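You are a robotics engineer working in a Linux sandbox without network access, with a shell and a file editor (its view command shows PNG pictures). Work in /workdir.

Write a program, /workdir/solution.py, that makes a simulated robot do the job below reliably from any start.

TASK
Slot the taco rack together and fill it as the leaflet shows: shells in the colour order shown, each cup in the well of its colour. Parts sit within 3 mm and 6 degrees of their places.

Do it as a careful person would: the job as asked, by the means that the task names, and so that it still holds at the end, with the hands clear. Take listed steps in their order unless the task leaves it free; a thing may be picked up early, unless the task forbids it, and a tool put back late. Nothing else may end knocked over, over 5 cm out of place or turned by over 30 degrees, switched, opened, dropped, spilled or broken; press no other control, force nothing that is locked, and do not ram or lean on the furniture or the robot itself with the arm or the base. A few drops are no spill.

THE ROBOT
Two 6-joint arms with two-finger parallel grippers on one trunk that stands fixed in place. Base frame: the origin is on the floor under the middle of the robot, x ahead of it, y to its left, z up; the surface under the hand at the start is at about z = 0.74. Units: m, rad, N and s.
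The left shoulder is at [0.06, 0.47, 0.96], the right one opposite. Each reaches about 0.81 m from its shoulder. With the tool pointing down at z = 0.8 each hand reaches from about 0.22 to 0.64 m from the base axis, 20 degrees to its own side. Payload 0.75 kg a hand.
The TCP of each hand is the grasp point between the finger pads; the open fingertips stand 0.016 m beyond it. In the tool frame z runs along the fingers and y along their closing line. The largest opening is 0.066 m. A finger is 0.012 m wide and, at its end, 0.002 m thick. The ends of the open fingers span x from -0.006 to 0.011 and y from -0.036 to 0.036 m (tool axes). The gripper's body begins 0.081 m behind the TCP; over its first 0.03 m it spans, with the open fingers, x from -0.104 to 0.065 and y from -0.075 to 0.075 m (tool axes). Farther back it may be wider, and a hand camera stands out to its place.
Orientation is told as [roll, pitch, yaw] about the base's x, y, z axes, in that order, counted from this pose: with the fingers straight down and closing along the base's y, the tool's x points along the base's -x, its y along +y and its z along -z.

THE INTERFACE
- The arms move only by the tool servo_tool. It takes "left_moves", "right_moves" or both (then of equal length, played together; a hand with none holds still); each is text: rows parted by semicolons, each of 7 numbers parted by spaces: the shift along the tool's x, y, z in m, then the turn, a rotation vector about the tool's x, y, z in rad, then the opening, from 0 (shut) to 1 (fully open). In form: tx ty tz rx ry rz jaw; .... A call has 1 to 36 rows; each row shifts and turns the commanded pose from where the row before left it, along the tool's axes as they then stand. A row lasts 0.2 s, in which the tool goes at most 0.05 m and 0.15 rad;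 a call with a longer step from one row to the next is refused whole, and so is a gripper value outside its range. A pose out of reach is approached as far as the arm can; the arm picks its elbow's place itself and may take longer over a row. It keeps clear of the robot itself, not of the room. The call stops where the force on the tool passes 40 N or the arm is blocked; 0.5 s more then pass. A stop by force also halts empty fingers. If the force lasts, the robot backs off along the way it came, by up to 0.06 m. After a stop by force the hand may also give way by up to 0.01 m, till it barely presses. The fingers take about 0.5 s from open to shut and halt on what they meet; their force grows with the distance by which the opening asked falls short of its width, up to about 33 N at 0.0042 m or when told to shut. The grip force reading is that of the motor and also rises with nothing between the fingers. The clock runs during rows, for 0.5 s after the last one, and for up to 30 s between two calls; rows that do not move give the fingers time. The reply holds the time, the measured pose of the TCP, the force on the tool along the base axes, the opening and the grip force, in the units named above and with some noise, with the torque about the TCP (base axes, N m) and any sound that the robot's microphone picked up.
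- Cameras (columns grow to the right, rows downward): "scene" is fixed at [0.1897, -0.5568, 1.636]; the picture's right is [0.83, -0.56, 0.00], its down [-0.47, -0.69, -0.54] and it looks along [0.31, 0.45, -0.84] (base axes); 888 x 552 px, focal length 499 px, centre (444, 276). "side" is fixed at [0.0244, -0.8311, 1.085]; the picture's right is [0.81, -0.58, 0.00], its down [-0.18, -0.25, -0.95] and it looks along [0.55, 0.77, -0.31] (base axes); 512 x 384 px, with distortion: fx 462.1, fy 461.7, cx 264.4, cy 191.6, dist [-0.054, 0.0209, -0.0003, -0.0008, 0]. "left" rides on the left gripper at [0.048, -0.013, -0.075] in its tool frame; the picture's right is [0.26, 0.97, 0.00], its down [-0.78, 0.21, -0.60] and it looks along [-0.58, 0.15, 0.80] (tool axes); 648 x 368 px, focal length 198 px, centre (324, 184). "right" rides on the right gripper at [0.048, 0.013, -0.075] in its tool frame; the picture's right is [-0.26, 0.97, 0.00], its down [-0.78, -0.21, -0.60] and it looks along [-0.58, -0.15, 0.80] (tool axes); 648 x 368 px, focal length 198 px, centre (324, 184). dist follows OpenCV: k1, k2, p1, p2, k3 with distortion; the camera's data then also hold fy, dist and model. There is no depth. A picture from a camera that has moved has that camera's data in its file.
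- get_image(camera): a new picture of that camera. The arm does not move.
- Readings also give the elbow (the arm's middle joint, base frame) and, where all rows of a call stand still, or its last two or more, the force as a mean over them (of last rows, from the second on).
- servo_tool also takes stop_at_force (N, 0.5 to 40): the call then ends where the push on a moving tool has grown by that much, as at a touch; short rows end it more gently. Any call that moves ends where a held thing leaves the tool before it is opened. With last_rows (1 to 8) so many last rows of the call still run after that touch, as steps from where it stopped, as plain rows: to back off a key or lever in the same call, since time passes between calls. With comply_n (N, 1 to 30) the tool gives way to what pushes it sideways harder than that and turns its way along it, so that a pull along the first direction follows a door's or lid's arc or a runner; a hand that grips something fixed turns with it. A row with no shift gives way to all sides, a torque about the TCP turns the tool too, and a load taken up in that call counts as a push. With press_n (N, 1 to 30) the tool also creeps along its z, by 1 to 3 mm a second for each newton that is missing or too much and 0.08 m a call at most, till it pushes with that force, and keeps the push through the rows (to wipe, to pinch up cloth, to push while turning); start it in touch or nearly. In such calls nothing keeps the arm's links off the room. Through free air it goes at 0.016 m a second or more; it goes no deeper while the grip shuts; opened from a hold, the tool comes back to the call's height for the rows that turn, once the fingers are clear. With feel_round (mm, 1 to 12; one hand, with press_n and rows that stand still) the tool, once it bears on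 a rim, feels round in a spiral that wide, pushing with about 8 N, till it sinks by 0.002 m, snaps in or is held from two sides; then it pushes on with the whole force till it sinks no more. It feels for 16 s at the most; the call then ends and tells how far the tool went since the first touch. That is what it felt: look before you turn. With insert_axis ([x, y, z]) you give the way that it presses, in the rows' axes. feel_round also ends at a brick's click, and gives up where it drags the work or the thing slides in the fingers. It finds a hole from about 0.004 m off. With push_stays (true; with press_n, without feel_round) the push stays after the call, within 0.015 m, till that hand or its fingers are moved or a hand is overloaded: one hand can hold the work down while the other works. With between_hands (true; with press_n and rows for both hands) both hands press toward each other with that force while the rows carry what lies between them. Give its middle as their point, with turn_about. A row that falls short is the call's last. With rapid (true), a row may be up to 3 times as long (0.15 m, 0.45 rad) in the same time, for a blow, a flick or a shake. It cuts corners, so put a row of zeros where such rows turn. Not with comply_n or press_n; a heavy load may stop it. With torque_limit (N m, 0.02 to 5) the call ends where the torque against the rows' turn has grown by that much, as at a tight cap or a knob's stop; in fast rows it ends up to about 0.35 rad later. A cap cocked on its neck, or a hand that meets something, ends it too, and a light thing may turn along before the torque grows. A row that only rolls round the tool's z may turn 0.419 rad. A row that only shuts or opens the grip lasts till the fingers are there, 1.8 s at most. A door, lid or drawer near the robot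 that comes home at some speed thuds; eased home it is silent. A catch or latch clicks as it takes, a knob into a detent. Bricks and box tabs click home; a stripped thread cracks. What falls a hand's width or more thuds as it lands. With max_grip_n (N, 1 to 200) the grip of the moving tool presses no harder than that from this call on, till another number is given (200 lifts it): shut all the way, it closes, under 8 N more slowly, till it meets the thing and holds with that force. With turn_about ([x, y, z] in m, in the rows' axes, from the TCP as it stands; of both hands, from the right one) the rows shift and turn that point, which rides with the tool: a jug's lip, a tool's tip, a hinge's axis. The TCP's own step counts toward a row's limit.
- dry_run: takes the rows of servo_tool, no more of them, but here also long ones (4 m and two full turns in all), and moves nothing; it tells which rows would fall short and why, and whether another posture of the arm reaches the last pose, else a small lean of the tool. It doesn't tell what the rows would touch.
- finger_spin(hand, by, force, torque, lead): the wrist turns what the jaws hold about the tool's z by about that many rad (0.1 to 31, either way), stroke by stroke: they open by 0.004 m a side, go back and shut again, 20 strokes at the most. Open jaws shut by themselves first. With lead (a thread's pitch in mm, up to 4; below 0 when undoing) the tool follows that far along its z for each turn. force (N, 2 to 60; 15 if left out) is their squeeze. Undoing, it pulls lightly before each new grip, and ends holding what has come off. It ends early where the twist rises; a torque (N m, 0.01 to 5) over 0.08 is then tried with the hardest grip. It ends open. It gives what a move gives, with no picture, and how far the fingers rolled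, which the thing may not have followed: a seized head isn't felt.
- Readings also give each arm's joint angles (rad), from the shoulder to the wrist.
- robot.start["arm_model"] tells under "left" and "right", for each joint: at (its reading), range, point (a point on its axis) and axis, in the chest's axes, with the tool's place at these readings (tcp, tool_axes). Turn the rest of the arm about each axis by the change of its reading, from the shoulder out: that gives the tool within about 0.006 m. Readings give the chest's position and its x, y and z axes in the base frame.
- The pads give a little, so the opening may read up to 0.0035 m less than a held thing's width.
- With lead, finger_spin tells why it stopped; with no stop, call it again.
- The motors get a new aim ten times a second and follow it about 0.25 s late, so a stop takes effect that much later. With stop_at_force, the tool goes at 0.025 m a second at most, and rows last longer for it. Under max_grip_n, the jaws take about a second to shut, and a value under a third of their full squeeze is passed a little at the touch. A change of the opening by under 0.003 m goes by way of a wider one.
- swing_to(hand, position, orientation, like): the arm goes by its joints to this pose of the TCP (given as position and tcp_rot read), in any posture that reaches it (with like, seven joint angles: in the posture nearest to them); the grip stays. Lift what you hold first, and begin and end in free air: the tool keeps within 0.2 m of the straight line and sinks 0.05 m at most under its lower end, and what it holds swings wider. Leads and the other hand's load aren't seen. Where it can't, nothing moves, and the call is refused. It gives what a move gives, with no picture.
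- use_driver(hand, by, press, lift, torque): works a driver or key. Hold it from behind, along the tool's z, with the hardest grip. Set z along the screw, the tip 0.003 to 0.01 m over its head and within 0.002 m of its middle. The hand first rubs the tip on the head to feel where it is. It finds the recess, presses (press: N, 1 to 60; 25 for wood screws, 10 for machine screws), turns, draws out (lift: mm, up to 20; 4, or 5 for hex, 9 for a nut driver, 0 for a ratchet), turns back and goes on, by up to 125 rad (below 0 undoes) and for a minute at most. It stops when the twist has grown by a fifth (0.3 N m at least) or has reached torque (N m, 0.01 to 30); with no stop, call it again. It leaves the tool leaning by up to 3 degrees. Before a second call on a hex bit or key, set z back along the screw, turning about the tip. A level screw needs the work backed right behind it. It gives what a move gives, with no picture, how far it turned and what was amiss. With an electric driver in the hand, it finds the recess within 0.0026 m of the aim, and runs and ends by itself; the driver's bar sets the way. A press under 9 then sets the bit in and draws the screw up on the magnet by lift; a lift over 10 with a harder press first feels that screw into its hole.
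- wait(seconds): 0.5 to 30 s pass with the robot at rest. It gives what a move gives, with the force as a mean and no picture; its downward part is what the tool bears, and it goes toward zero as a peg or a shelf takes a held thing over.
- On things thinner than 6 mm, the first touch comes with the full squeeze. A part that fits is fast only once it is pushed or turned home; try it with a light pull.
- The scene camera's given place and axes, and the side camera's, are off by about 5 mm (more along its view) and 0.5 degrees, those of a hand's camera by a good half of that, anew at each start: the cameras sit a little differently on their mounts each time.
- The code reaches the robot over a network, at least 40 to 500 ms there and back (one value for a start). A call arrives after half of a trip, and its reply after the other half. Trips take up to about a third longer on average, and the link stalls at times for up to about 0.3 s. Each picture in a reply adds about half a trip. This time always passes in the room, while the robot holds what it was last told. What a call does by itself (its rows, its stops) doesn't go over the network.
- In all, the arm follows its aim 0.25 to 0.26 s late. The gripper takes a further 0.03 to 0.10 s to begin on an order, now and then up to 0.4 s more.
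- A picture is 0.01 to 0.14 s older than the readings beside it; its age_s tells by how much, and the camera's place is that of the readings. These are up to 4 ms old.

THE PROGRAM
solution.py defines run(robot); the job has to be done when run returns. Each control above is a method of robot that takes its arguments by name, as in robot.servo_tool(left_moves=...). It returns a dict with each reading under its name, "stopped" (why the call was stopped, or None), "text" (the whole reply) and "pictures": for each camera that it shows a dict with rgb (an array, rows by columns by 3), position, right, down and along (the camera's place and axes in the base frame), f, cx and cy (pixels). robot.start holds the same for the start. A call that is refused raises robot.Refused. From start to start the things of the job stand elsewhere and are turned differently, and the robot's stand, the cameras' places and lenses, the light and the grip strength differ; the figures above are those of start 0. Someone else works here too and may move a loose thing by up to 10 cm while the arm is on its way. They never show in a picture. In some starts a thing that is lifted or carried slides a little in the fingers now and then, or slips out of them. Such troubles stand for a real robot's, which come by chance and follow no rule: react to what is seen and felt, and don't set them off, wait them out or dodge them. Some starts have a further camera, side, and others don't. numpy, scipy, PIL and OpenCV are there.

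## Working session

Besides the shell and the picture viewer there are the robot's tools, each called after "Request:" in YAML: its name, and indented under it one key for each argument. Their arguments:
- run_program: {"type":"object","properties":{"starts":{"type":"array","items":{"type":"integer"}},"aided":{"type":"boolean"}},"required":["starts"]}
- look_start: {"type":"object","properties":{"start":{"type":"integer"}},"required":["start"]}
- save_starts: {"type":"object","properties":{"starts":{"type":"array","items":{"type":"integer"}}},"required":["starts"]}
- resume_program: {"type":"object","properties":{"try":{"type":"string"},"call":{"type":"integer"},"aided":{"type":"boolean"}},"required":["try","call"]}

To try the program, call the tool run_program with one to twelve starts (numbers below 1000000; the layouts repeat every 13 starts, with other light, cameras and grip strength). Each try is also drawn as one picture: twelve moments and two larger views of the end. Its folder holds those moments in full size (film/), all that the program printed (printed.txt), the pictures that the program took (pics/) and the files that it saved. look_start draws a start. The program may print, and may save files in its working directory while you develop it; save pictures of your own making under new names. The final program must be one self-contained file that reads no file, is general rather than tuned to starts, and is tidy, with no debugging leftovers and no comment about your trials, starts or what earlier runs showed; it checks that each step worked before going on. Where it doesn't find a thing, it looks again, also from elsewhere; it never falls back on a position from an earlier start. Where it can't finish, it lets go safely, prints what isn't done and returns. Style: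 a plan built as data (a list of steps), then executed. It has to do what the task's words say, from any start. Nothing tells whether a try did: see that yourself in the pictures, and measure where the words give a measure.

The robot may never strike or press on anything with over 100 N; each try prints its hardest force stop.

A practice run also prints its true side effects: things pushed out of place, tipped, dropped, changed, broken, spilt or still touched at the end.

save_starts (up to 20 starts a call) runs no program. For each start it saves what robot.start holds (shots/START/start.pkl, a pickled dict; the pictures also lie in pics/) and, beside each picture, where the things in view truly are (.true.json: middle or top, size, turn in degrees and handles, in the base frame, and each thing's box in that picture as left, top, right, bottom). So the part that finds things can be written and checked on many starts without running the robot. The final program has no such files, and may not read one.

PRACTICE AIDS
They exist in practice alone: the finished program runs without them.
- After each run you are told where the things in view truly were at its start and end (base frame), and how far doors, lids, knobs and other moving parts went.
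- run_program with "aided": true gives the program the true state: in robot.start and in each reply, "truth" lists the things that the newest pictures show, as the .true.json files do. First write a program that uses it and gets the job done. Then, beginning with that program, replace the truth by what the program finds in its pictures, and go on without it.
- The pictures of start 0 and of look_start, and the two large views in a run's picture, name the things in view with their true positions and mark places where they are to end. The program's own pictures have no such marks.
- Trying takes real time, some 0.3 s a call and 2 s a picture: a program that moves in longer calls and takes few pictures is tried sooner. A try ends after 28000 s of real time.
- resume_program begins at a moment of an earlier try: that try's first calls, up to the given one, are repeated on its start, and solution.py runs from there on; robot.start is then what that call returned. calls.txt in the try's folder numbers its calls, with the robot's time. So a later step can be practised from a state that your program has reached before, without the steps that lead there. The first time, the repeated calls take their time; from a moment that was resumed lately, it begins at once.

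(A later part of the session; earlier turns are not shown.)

```bash
cd /workdir/dev; cat src/e_arm.py src/f_things.py src/c_kit.py
```

```text
# ---------------------------------------------------------------- the arms

SHOULDERS = {'left': np.array([0.06, 0.47, 0.96]), 'right': np.array([0.06, -0.47, 0.96])}
UPPER_ARM, FOREARM, HAND, CRANK = 0.30585, 0.300, 0.1997, 0.1962
JOINT_LOW = np.array([-2.9, -1.7, 0.1, -2.1, 0.27, -2.85])
JOINT_HIGH = np.array([2.9, 1.14, 3.0, 2.1, 2.12, 2.85])
JOINT_ROOM = np.array([0.2, 0.2, 0.1, 0.8, 0.33, 1.0])
REACH = 0.578
OPEN = 0.066
DOWN = np.diag([-1.0, 1.0, -1.0])
WIND_UP = np.array([5, 14, 8, 6, 6, 6]) * 1e-3
BIAS_LIMITS = np.array([0.015] * 3 + [0.03] * 3)
OFFSET_SIZES = np.array([0.02, 0.015, 0.015, 0.04, 0.04, 0.08])


class Trouble(Exception):
    """Something did not go as it should."""


def links_at(side, joints):
    """The poses of the upper arm, the forearm and the tool, each with z along it."""
    upper = frame(SHOULDERS[side], about(Z, joints[0]) @ about(Y, joints[1] + CRANK))
    fore = upper @ frame(Z * UPPER_ARM, about(Y, joints[2] - CRANK))
    hand = fore @ frame(Z * FOREARM, about(Z, joints[3]) @ about(Y, joints[4]) @ about(Z, joints[5]))
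    return upper, fore, hand @ frame(Z * HAND)


def tool_at(side, joints):
    return links_at(side, joints)[2]


def wrist_of(side, tools):
    return tools[..., :3, 3] - HAND * tools[..., :3, 2] - SHOULDERS[side]


def joints_for(side, tools):
    x, y, z = np.moveaxis(wrist_of(side, tools), -1, 0)
    bend = np.arccos(np.clip((x * x + y * y + z * z - UPPER_ARM ** 2 - FOREARM ** 2) / (2 * UPPER_ARM * FOREARM), -1, 1))
    swing = np.arctan2(y, x)
    lift = np.arctan2(np.hypot(x, y), z) - np.arctan2(FOREARM * np.sin(bend), UPPER_ARM + FOREARM * np.cos(bend))
    hand = about(Y, -lift - bend) @ about(Z, -swing) @ tools[..., :3, :3]
    return np.stack([swing, lift - CRANK, bend + CRANK, np.arctan2(hand[..., 1, 2], hand[..., 0, 2]),
                     np.arccos(np.clip(hand[..., 2, 2], -1, 1)), np.arctan2(hand[..., 2, 1], -hand[..., 2, 0])], -1)


def strain(side, tools, spare=0.0):
    """How awkward poses are for the arm; endless where it can't take them, even with the spare share of its margins."""
    stretch = np.linalg.norm(wrist_of(side, tools), axis=-1)
    costs, near = np.full(stretch.shape, np.inf), stretch < REACH + 0.01 * spare
    joints = joints_for(side, tools[near])
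    rooms = np.minimum(joints - JOINT_LOW, JOINT_HIGH - joints)
    costs[near] = crowding(REACH - stretch[near], -0.01 * spare, 0.03) + crowding(rooms, -0.07 * spare, JOINT_ROOM).sum(-1)
    return costs


def smooth(side, poses):
    """Whether the arm can go through the poses with no joint having to jump."""
    return abs(np.diff(joints_for(side, np.array(poses)), axis=0)).max(initial=0) < 0.4


def within_reach(side, tool):
    """The pose, drawn toward the shoulder as far as the arm's length asks."""
    wrist = wrist_of(side, tool)
    over = norm(wrist[:2]) - np.sqrt(max((REACH - MM) ** 2 - wrist[2] ** 2, 0))
    return frame(np.r_[-unit(wrist[:2]) * max(over, 0), 0]) @ tool


def lag(joints, way):
    """How far each joint's aim must lead it, against weight and friction, when it turns that way."""
    out = UPPER_ARM * np.sin(joints[1] + CRANK) + FOREARM * np.sin(joints[1] + joints[2])
    return (np.array([0, 1.5 - 43 * out, -4, 0, 0, 0]) + way * np.array([2, 2 + 27 * out, 6.7, 3.3, 3, 2])) * 1e-3


def pointing(position, heading, tilt=0.0):
    """A tool pose with the camera behind it, looking along the heading, and the fingers tilted that way."""
    return frame(position, about(Z, heading) @ about(Y, -tilt) @ DOWN)


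def twist_and_lean(side, tool):
    """The tool's turn about the vertical, counted round from the arm's bearing, and its lean within that."""
    rotation = tool[:3, :3] @ DOWN
    wrist = wrist_of(side, tool)
    bearing = np.arctan2(wrist[1], wrist[0])
    twist = bearing + wrap(np.arctan2(rotation[1, 0] - rotation[0, 1], rotation[0, 0] + rotation[1, 1]) - bearing)
    return np.r_[twist, turn_of(about(Z, -twist) @ rotation)]


def shares(count):
    """Shares of a way that start and end gently."""
    return (1 - np.cos(np.pi * np.arange(1, count + 1) / count)) / 2


def line(start, end, pace=0.02):
    """Poses on the straight way between two, with at most about pace metres from one to the next."""
    step = gap(start, end)
    count = int(np.ceil(1.5 * max(norm(step[:3]), 0.3 * norm(step[3:]), 1e-6) / pace))
    return [nudged(start, step * share) for share in shares(count)]


def steady_line(start, end, pace):
    """Poses on the straight way between two, evenly spaced."""
    step = gap(start, end)
    count = int(np.ceil(max(norm(step[:3]), 0.15 * norm(step[3:]), 1e-6) / pace))
    return [nudged(start, step * (index + 1) / count) for index in range(count)]


def route(side, start, end, pace=0.03):
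    """Poses on a way that stays within reach and unwinds the wrist; what is upright at both ends stays so."""
    ends = np.array([np.r_[(wrist_of(side, tool) + SHOULDERS[side])[:2], tool[2, 3], twist_and_lean(side, tool)]
                     for tool in (start, end)])
    step = ends[1] - ends[0]
    length = max(norm(step[:3]), norm(end[:3, 3] - start[:3, 3]), 0.3 * norm(step[3:]), 1e-6)
    poses = []
    for share in shares(int(np.ceil(1.5 * length / pace))):
        x, y, z, twist, *lean = ends[0] + step * share
        rotation = about(Z, twist) @ turn(lean) @ DOWN
        poses.append(within_reach(side, frame((x + HAND * rotation[0, 2], y + HAND * rotation[1, 2], z), rotation)))
    return poses


def joint_route(side, start, end, pace=0.08):
    """Poses on the way on which all joints turn evenly."""
    first, last = joints_for(side, np.array([start, end]))
    count = int(np.ceil(1.5 * max(*abs(last - first) * (1.6, 1.6, 1.2, 1, 1, 0.8), 1e-6) / pace))
    return [tool_at(side, first + (last - first) * share) for share in shares(count)]


def drawn_mount(side):
    s = 1 if side == 'left' else -1
    return camera_pose({'position': (0.0482, -0.0126 * s, -0.0745), 'right': (0.2560 * s, 0.9667, 0),
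                        'down': (-0.7757, 0.2053 * s, -0.5968), 'along': (-0.5769, 0.1528 * s, 0.8024)})


class Arm:
    """One arm with its camera. Poses are true ones: the offsets of the joints' readings are allowed for."""

    def __init__(self, robot, side):
        self.robot, self.side, self.sign = robot, side, 1 if side == 'left' else -1
        self.offsets, self.bias, self.way = np.zeros(6), np.zeros(6), np.zeros(6)
        self.mount, self.gain, self.jaw = drawn_mount(side), None, 1.0
        self.lens = Picture(robot.start['pictures'][side], SAME)
        self.read(robot.start)
        self.lose_track()

    def read(self, reply):
        roll, pitch, yaw = reply[self.side + '_tcp_rot']
        self.reading = frame(reply[self.side + '_position'], about(Z, yaw) @ about(Y, pitch) @ about(X, roll) @ DOWN)
        self.joints = joints_for(self.side, self.reading)
        self.width = reply[self.side + '_width']

    def lose_track(self):
        """Go on from the measured pose, where the robot's commanded pose isn't known."""
        self.aim, self.goal, self.passed, self.on_track = self.reading, self.pose, self.joints, False

    def swing(self, pose):
        """Go to a pose by the joints, through free air; the commanded pose is known again after that."""
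        joints = joints_for(self.side, pose) - self.offsets
        aim = tool_at(self.side, joints + lag(joints, 0))
        orientation = Rotation.from_matrix(aim[:3, :3] @ DOWN).as_euler('xyz')
        posture = np.insert(joints * (-self.sign, 1, 1, -self.sign, 1, -self.sign), 2, 0)
        self.read(self.robot.swing_to(hand=self.side, position=aim[:3, 3].tolist(), orientation=orientation.tolist(),
                                      like=posture.tolist()))
        self.aim, self.goal, self.passed, self.bias, self.on_track = aim, pose, joints, np.zeros(6), True

    @property
    def pose(self):
        return tool_at(self.side, self.joints + self.offsets)

    @property
    def bodies(self):
        upper, fore, tool = links_at(self.side, self.joints + self.offsets)
        return [(LINK, upper), (LINK, fore)] + hand_bodies(self.width, tool)

    def send(self, aims):
        """Command the poses, one a row, and take the readings after them."""
        rows, last = [], self.aim
        for aim in aims:
            step = gap(last, aim)
            count = int(np.ceil(max(norm(step[:3]) / 0.048, norm(step[3:]) / 0.145, 1e-9)))
            for _ in range(count):
                local = (step.reshape(2, 3) @ last[:3, :3]).ravel() / count
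                last = nudged(last, step / count)
                rows.append((' '.join(f'{value:.6f}' for value in (*local, self.jaw)), last))
        for first in range(0, len(rows), 36):
            texts, poses = zip(*rows[first:first + 36])
            reply = self.robot.servo_tool(**{self.side + '_moves': ';'.join(texts)})
            self.read(reply)
            self.aim = poses[-1]
            if reply['stopped'] or 'out of reach' in reply['text']:
                self.lose_track()
                raise Trouble(f'the {self.side} arm stopped: {reply["stopped"] or "out of reach"}')

    def follow(self, poses):
        """Go through the poses, leading each joint by its lag."""
        if np.isinf(strain(self.side, np.array(poses[-1:]), spare=1)).any() or not smooth(self.side, poses):
            raise Trouble(f'the {self.side} arm cannot reach there')
        aims = []
        for pose in poses:
            wanted = joints_for(self.side, nudged(pose, self.bias)) - self.offsets
            moves = abs(wanted - self.passed) > 1.5e-3
            self.way = np.where(moves, np.sign(wanted - self.passed), self.way)
            self.passed = np.where(moves, wanted, self.passed)
            aims.append(tool_at(self.side, wanted + lag(wanted, self.way)))
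        self.goal = poses[-1]
        self.send(aims)

    def shift(self, pose, pace=0.02):
        self.follow(line(self.goal, pose, pace))

    def settle(self, pose, tolerance, tries=5):
        """Bring the hand within the tolerance of a pose in free air, each joint set to carry on downward."""
        joints = joints_for(self.side, pose)
        wind_up = WIND_UP * np.where(joints_for(self.side, raised(pose, -0.01)) - joints < -1.5e-3, -1, 1)
        run_in = [tool_at(self.side, joints - wind_up * share) for share in (1, 1, 0.6, 0.3, 0.1, 0)]
        for attempt in range(tries):
            self.follow(line(self.goal, run_in[0], 0.012)[:-1] + run_in)
            miss = gap(self.pose, pose)
            if max(norm(miss[:3] * (1, 1, 0.4)), norm(miss[3:] * (0.05, 0.05, 0.12))) < tolerance * (1 + attempt / 5):
                return
            self.bias = np.clip(self.bias + (0.8 if attempt == 0 else 0.55) * miss, -BIAS_LIMITS, BIAS_LIMITS)

    def relax(self):
        """Stop pushing sideways on what the hand touches, and press down on it only lightly."""
        pose = raised(self.pose, -1.5 * MM)
        self.passed = joints_for(self.side, nudged(pose, self.bias)) - self.offsets
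        self.follow([pose])

    def set_jaws(self, width, wait=True):
        self.jaw = float(np.clip(width / OPEN, 0, 1))
        if wait:
            self.send([self.aim] * 2)

    def view_from(self, tool):
        return View(tool @ self.mount, self.lens.f, self.lens.centre, self.lens.size, [*pair(FINGERS, OPEN, tool), TRUNK])

    def look(self):
        reply = self.robot.get_image(camera=self.side)
        data, camera = reply['pictures'][self.side], self.pose @ self.mount
        blockers = [*pair(FINGERS, self.width, self.pose), TRUNK]
        if self.gain is None:
            self.gain = Picture(data, camera, blockers=blockers).table_gain()
        return Picture(data, camera, self.gain, blockers)

    def wobble(self, pose, scale=1.0):
        """How far a pose that this hand's camera sees may be off through the hand's own pose."""
        return freedom(pose, self.pose, [0.7 * MM] * 3 + [0.25 * DEG] * 3) * scale


def find_mount(side, pictures, widths):
    """Where a camera truly sits on its hand, from the fingers in its pictures; also the share of edges that agree."""
    drawn_at, fits = drawn_mount(side), []
    shifts = np.array(list(itertools.product(np.arange(-11, 11.1) * MM, repeat=3)))
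    scores = -0.002 * (shifts ** 2).sum(1) / (3 * MM) ** 2
    for picture, width in zip(pictures, widths):
        picture.pose, picture.blockers = drawn_at, []
        marks = visible_marks(picture, pair(FINGER_EDGES, width), SAME, pitch=8.0)
        pixels, normals = picture.project(marks.point + shifts[:, None]), cast(picture, marks, SAME)[1]
        scores += contrast(picture, marks, pixels, normals, 3).mean(1) / len(pictures)
    for shift in shifts[np.argsort(-scores)[:8]]:
        pose, rough, slack, supports = SAME, frame(shift), freedom(SAME, drawn_at, [3 * MM] * 3 + [0.25 * DEG] * 3), []
        for picture, width in zip(pictures, widths):
            fit = refine(picture, pair(FINGER_EDGES, width), pose, slack, rough)
            pose, rough, slack = fit.pose, fit.pose, fit.slack
            supports.append(fit.support)
        fits.append((inverse(pose) @ drawn_at, np.mean(supports)))
    return max(fits, key=lambda fit: fit[1])


def find_offsets(sightings, board):
    """The offsets of both arms' joint readings, the board's pose, and the misfit of each sighting of it.

    A sighting holds the side, the joint readings and the board's pose in the tool frame.
    """
    def unpack(values):
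        offsets = dict(zip(SHOULDERS, values[:12].reshape(2, 6) * OFFSET_SIZES))
        return offsets, nudged(board, np.r_[values[12:14] * 12 * MM, 0, 0, 0, values[14] * 2 * DEG])

    def misfits(values):
        offsets, pose = unpack(values)
        return np.array([gap(tool_at(side, joints + offsets[side]), pose @ inverse(seen))
                         for side, joints, seen in sightings]) / ([0.6 * MM] * 3 + [0.2 * DEG] * 3)

    values = least_squares(lambda v: np.r_[misfits(v).ravel(), v], np.zeros(15), loss='soft_l1').x
    return (*unpack(values), np.sqrt((misfits(values) ** 2).mean(1)))


# ---------------------------------------------------------------- the things, and how each is held and set in

TIP = np.array([3, 0, 14.5]) * MM
STANDING = frame(Z * TABLE)
SHELL_JAWS, RACKED_JAWS, CRADLE = 0.045, 0.041, 0.0322
ROCKER = 0.037  # how far over its sole lies the point that a hanging shell levels itself about
HALF_TURNS = flat(0, 0, 0, np.array([0, np.pi]))

# tool: where the hand goes to take the thing; held: where it is once the thing has settled between the pads
Grips = namedtuple('Grips', 'tool held cost')
# way: poses of a part in its seat's frame; gate: the height that it must have sunk below at their end
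Stage = namedtuple('Stage', 'way gate')
# way: poses of the tool in a shell's frame; jaws, closed: the opening before and on the way; after: where the shell ends
Tug = namedtuple('Tug', 'way jaws closed after cost')


@dataclass(eq=False)
class Kind:
    name: str
    shape: Shape
    key: tuple  # a colour, and a point that shows it
    twins: np.ndarray  # the turns that leave it looking the same
    grips: Grips = None
    jaws: float = OPEN  # the opening to take it with
    release: float = OPEN  # the opening to let it go with
    widths: tuple = (0, 0)  # between which the opening reads while it is held
    hover: np.ndarray = None  # where it is lined up, in its seat's frame
    stages: tuple = ()
    stands: bool = False  # whether it may be put down on the table
    cradle: float = 0.0  # the opening at which it hangs between the fingers, if it must not be squeezed
    play: tuple = (2, 0.6, 2, 1.2, 3, 0.8)  # how far it may be off in the fingers, in mm and degrees on its own axes
    leeway: float = 5 * MM  # how far off it may seem once it has sunk into a seat, most of which leave it no play
    reach: int = 3  # within how many pixels of where they should be its edges are first sought

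    def __post_init__(self):
        self.points = spread_over(self.shape, max(0.015, self.shape.radius / 8))
        self.sole = self.shape.corners[self.shape.corners[:, 2] < 0.1 * MM]
        self.middle = (self.shape.corners.min(0) + self.shape.corners.max(0)) / 2

    def height(self, pose):
        """How high its sole is at a pose: at the highest, or in the middle if it hangs free to level itself."""
        return pose[2, 3] if self.cradle else carry(pose, self.sole)[:, 2].max()

    def landing(self, pose):
        """The pose that counts for setting it down: what hangs can't be levelled by the hand, but levels itself."""
        return flat(*pose[:3, 3], yaw_of(pose)) @ frame(-X * ROCKER * pose[2, 0]) if self.cradle else pose


@dataclass(eq=False)
class Seat:
    name: str
    kind: Kind
    place: np.ndarray  # in the board's frame


class Thing:
    """A thing whose place is told in the frame of its bearer: another thing, an arm, or (None) the room."""

    def __init__(self, kind, place=frame((9, 0, TABLE)), bearer=None):
        self.kind, self.place, self.bearer, self.lost = kind, place, bearer, bearer is None
        self.gauged = None  # while it is down in a seat: its place on the board and the slack in that, as measured so far

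    @property
    def pose(self):
        return self.place if self.bearer is None else self.bearer.pose @ self.place

    @property
    def body(self):
        return self.kind.shape, self.pose

    @property
    def root(self):
        return self.bearer.root if isinstance(self.bearer, Thing) else self

    def put(self, pose, bearer):
        self.place, self.bearer = pose if bearer is None else inverse(bearer.pose) @ pose, bearer


def level(pose):
    return flat(*pose[:2, 3], TABLE, yaw_of(pose))


def pinch(point, tilt, heading=0.0):
    """The tool's pose with its fingertips at a point, closing across the heading."""
    return pointing(point, heading, tilt) @ frame(-TIP)


def squared(place):
    """A held thing's place in the tool frame, put midway between the pads and parallel to them."""
    across = place[:3, 1]
    return frame(place[:3, 3] * (1, 0, 1), turn(np.cross(across, Y * np.sign(across[1]))) @ place[:3, :3])


def collect(choices):
    return Grips(*map(np.array, zip(*choices)))


def plate_grips():
    return collect((pinch((0, 0, 0.026), tilt * DEG),) * 2 + (((tilt - 10) / 30) ** 2,) for tilt in range(-20, 41, 10))


def cup_grips():
    return collect((pointing((0, 0, 0.033), 0, tilt * DEG),) * 2 + (((tilt - 10) / 25) ** 2,) for tilt in range(0, 41, 10))


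def cradling(tilt, along=0.0):
    """A shell is brittle. The fingers close loosely round it, and as they rise its flared rims lodge between them."""
    rims = np.array([-6.8 if tilt else 2.5, 0, -2]) * MM
    held = pointing((along, 0, 0.061 - 7 * along ** 2), 0, tilt * DEG) @ frame(-rims)
    return raised(held, -15 * MM), held


def shell_grips():
    return collect((*cradling(tilt), (tilt / 18) ** 2) for tilt in (0, 12, 24, 35, 42, 48))


def shell_tugs():
    """Ways to bring a far shell nearer: one open finger swings it round by its end, or it is drawn along the table."""
    bites = {0: 0.012, 20: 0.012, 40: 0.012, 55: 0.008}  # for each skew, how far the finger goes past the shell's end
    for end, wall, skew, tilt in itertools.product(HALF_TURNS, (1, -1), bites, (20, 33, 40, 46)):
        heading = wall * skew * DEG
        tool = flat(-0.068, wall * 0.010, 0.008, heading) @ pinch((bites[skew], wall * (0.009 - OPEN / 2), 0), tilt * DEG)
        entry, stroke = about(Z, heading) @ X * -0.016, about(Z, 0.4 * heading) @ Y * -wall * 0.055
        swung = flat(0.05, 0, 0, wall * (22 - skew / 8) * DEG) @ frame(X * (skew / 4000 - 0.05))
        way = frame([entry, *np.outer((0, 0.5, 1, 0.85), stroke)]) @ tool
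        yield Tug(end @ way, OPEN, OPEN, end @ swung @ end, cost=(skew / 35) ** 2)
    for end, tilt in itertools.product(HALF_TURNS, (35, 42, 48)):
        way = frame([(0, 0, 0), (0, 0, 0.02), (-0.06, 0, 0.02), (-0.06, 0, 0.003)]) @ cradling(tilt, -0.02)[0]
        yield Tug(end @ way, SHELL_JAWS, CRADLE, end @ frame(X * -0.06) @ end, cost=0)


def board_pinches():
    """(tool, opening, cost) of the pinches on the web between the wells and on the walls round them."""
    walls = [(0.1285, 0, 0, 0.050, 0.5)]
    for side in (1, -1):
        walls += [(0.1613, 0.035 * side, np.pi / 2, 0.040, 1), (0.1285, 0.066 * side, 0, 0.038, 1)]
    for (x, y, heading, jaws, cost), flip, tilt in itertools.product(walls, (0, np.pi), np.array([-15, 0, 15, 30, 40]) * DEG):
        point = carry(flat(x, y, 10 * MM + 5 * MM * abs(np.sin(tilt)), heading + flip), X * 3 * MM * np.tan(tilt))
        yield pinch(point, tilt, heading=heading + flip), jaws, cost + (tilt / 0.5) ** 2


def over(height, across=0.0, lean=0.0):
    """A pose near a seat, in mm and degrees."""
    return frame((0, across * MM, height * MM), about(X, -lean * DEG))


def shell_kind(tone):
    return Kind(f'{tone} shell', make_shell(tone), (tone, (0, 0, 0.03)), HALF_TURNS, shell_grips(), SHELL_JAWS, 0.038,
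                (CRADLE - 1.6 * MM, CRADLE + 1.4 * MM), over(38), (Stage([over(9)], 0.016), Stage([over(-4)], 0.004)),
                stands=True, cradle=CRADLE, play=(3, 0.8, 4, 2, 4, 1.5), leeway=2.9 * MM, reach=7)


def cup_kind(tone, glaze):
    return Kind(f'{tone} cup', make_cup(glaze), (tone, (0, 0, 0.035)), flat(0, 0, 0, np.arange(24) * 15 * DEG), cup_grips(),
                OPEN, 0.064, (0.044, 0.060), over(14), (Stage([over(-5)], 0.004),), stands=True)


BOARD_KIND = Kind('board', BOARD, ('red', (*WELLS['red'], 0.015)), SAME[None])
HOLDER_KIND = Kind('holder', HOLDER, ('orange', (0, -0.0175, 0.04)), SAME[None])
LEAFLET_KIND = Kind('leaflet', LEAFLET, ('paper', (0.066, 0, 0.13)), SAME[None])
TURNTABLE_KIND = Kind('turntable', TURNTABLE, ('wood', (0, 0.088, 0.014)), SAME[None])
# A foot comes down leaning, with one edge in its slot, and is pushed to the slot's far side before it is set upright.
FOOT_KIND = Kind('cross foot', FOOT, ('orange', (0, 0, 0.02)), HALF_TURNS, plate_grips(), 0.022, 0.018, (0.002, 0.008),
                 over(14, -1.8, 4), (Stage([over(4, -1.8, 4), over(3, 3.2, 4), over(0, 1.5), over(-5)], 0.0038),))
RAIL_KIND = Kind('notched rail', RAIL, ('teal', (0, 0, 0.01)), HALF_TURNS, plate_grips(), 0.022, 0.018, (0.002, 0.008),
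                 over(42), (Stage([over(23)], 0.030), Stage([over(5)], 0.011), Stage([over(-4)], 0.004)))
YELLOW_SHELL, PURPLE_SHELL = shell_kind('yellow'), shell_kind('purple')
RED_CUP, GREEN_CUP = cup_kind('red', 'salsa'), cup_kind('green', 'green')
BOARD_PINCHES = list(board_pinches())
SHELL_TUGS = list(shell_tugs())

HOLDER_STOCK = [(FOOT_KIND, -0.0525), (FOOT_KIND, -0.0175), (RAIL_KIND, 0.0175), (RAIL_KIND, 0.0525)]
LOOSE_STOCK = [YELLOW_SHELL, YELLOW_SHELL, PURPLE_SHELL, PURPLE_SHELL, RED_CUP, GREEN_CUP]

# The leaflet's steps, as places in the board's frame. Bays count from the end without wells.
SEATS = [
    Seat('the outer cross foot', FOOT_KIND, flat(SLOTS[0], 0, 0.011, np.pi / 2)),
    Seat('the inner cross foot', FOOT_KIND, flat(SLOTS[1], 0, 0.011, np.pi / 2)),
    Seat('the first rail', RAIL_KIND, flat(-0.036, -0.0304, 0.018, 0)),
    Seat('the second rail', RAIL_KIND, flat(-0.036, 0.0304, 0.018, 0)),
    Seat('a yellow shell in bay 1', YELLOW_SHELL, flat(-0.111, 0, 0.032, np.pi / 2)),
    Seat('a yellow shell in bay 3', YELLOW_SHELL, flat(-0.011, 0, 0.032, np.pi / 2)),
    Seat('a purple shell in bay 2', PURPLE_SHELL, flat(-0.061, 0, 0.032, np.pi / 2)),
    Seat('a purple shell in bay 4', PURPLE_SHELL, flat(0.039, 0, 0.032, np.pi / 2)),
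    Seat('the red cup', RED_CUP, flat(*WELLS['red'], 0.011, 0)),
    Seat('the green cup', GREEN_CUP, flat(*WELLS['green'], 0.011, 0)),
]
RACK_SEATS, FILLING_SEATS = SEATS[:4], SEATS[4:]


def seat_for(thing):
    return next(seat for seat in SEATS if seat.kind is thing.kind)


def misplacement(kind, place, seat_place):
    """How far a part's middle is from its seat's, and by what angle it is turned from it."""
    off = inverse(seat_place) @ place
    angle = lean_of(off) if len(kind.twins) > 2 else min(norm(turn_of((off @ twin)[:3, :3])) for twin in kind.twins)
    return norm(carry(off, kind.middle) - kind.middle), angle


# ---------------------------------------------------------------- the kit, measured in m or mm

TABLE = 0.74
TABLE_FRONT = 0.17
PLATE = 5 * MM
BOARD_SIZE = (0.340, 0.146, 0.018)
BOARD_TOP = BOARD_SIZE[2]
SLOTS = (-0.149, 0.077)
SLOT_SIZE = (6 * MM, 0.102)
WELLS = {'red': (0.1285, 0.035), 'green': (0.1285, -0.035)}
WELL_RADIUS = 0.024
RING_RADIUS = 0.0305


def make_board():
    length, width, _ = BOARD_SIZE
    bend = 0.010
    quarters = circle(bend, count=16)
    outline = np.vstack([np.roll(quarters, 4 - 4 * i, 0)[:5] + corner
                         for i, corner in enumerate(oblong(length - 2 * bend, width - 2 * bend))])
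    lines = []
    for x in SLOTS:
        lines += drawn(oblong(*SLOT_SIZE, (x, 0)), BOARD_TOP, 'dark')
    for colour, centre in WELLS.items():
        lines += drawn(circle(RING_RADIUS, centre), BOARD_TOP, colour)
    return Shape(prism(outline, 0, BOARD_TOP), 'wood', lines, creases=False)


def make_cup(tone):
    profile = [(20.8, 0), (24, 11), (26.6, 27), (28, 40), (25, 40), (24.6, 35)]
    return Shape(skin([at_height(circle(r * MM, count=36), z * MM) for r, z in profile]), tone)


def make_shell(tone):
    rings, wall = [], 2.2
    for angle in np.linspace(0, np.pi, 25):
        x, z = -68 * np.cos(angle), 2.5 + 58.5 * abs(np.sin(angle)) ** 1.07
        y = 9.8 + 0.13 * z
        half = [(9.8, 0), (y, z), (y - wall, z), (10.1 - wall, wall)]
        rings.append(np.array([(x, y, z) for y, z in half] + [(x, -y, z) for y, z in half[::-1]]) * MM)
    return Shape(skin(rings), tone, creases=False)


BOARD = make_board()
FOOT = plate([(48.3, 0), (50, 1.7), (50, 36.7), (44.7, 42), (35.1, 42), (33.6, 38.9), (33.6, 22), (27.2, 22),
              (27.2, 38.9), (25.7, 42)], 'orange')
RAIL = plate([(108, 0), (110, 3), (110, 15.7), (116.2, 15.7), (116.2, 3), (118.2, 0), (127, 0), (127, 38), (121, 44)]
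             + [(bay + x, z) for bay in (75, 25) for x, z in
                ((18.3, 44), (15.4, 40.3), (11.6, 14), (-11.6, 14), (-15.4, 40.3), (-18.3, 44))], 'teal')
HOLDER = Shape(prism(oblong(0.080, 0.137), 0, 0.022))
TURNTABLE = Shape(prism(circle(0.097), 0, 0.014) + [face for centre in circle(0.08, count=8)
                                                    for face in prism(oblong(MM, MM, centre), 0.014, 0.038)],
                  lines=drawn(circle(0.097), 0.014, 'wood'))
LEAFLET = Shape(prism([(0, 0), (0.004, 0), (0.138, 0.265), (0.134, 0.265)], -0.21, 0.21, (X, Z, -Y)), 'paper', spacing=4 * MM)


def make_finger(side):
    """A finger, a little oversize, with its tip's inner edge in the plane y = 0."""
    sections = [(17, -2.5, 9.5, -0.7, 2.7), (-24, -17, 17, 2.8, 20.2), (-38, -22, 20.5, 4.3, 25),
                (-42.5, -24, 25, 4.8, 26.5), (-49, -26, 28.5, 5.3, 26.5), (-56, -28, 28, 6, 26.5),
                (-61, -28, 23, 6.3, 27), (-72, -28, 23, 6.3, 40)]
    rings = [np.array([(back, inner, z), (back, outer, z), (front, outer, z), (front, inner, z)]) * [1, side, 1] * MM
             for z, back, front, inner, outer in sections]
    return Shape(skin([ring[::side] for ring in rings]))


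def make_finger_edges(side):
    """The straight edges of a finger that its hand's camera sees against the table."""
    edges = [((-3.01, 0.26, 11.58), (-24.58, 6.23, -48.26), -X), ((9.03, 4.56, 10.41), (15.9, 19.15, -23.42), X + Y / 3),
             ((24.12, 8.71, -44.31), (23.95, 20.05, -42.66), X + Z), ((7.43, 0.01, 15.73), (-0.07, -0.2, 15.32), Z),
             ((5.98, 7.36, -55.81), (13.88, 7.56, -55.74), Z)]
    mirror = np.array([1, side, 1])
    return Shape([], lines=[(a * mirror * MM, b * mirror * MM, X - Z, out * mirror, 'grey') for a, b, out in edges],
                 spacing=0.7 * MM)


FINGERS = {side: make_finger(side) for side in (1, -1)}
FINGER_EDGES = {side: make_finger_edges(side) for side in (1, -1)}
PALM = Shape(prism(oblong(0.169, 0.150, (-0.0195, 0)), -0.130, -0.081))
WRIST = Shape(prism(circle(0.055, count=8), -0.260, -0.130))
LINK = Shape(prism(circle(0.05, count=8), -0.04, 0.33))
TRUNK = (Shape(prism(oblong(0.4, 1.6, (TABLE_FRONT - 0.2, 0)), TABLE, 0.838)), SAME)
FURNITURE = [(Shape(prism(oblong(2, 3), TABLE - 0.04, TABLE)), SAME), TRUNK]
PALM_POINTS = np.vstack([spread_over(PALM, 0.03), WRIST.corners])
FINGER_POINTS = np.array([(3 + side * (5 + 0.28 * back), 2 + 0.39 * back, 15.5 - back)
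                          for back in np.arange(0, 70, 7) for side in (-1, 1)]) * MM


def pair(fingers, width, tool=SAME):
    return [(shape, tool @ frame(Y * side * width / 2)) for side, shape in fingers.items()]


def hand_bodies(width, tool):
    return pair(FINGERS, width, tool) + [(PALM, tool), (WRIST, tool)]


def finger_points(width):
    return np.vstack([(FINGER_POINTS + Y * width / 2) * (1, side, 1) for side in (1, -1)])
```

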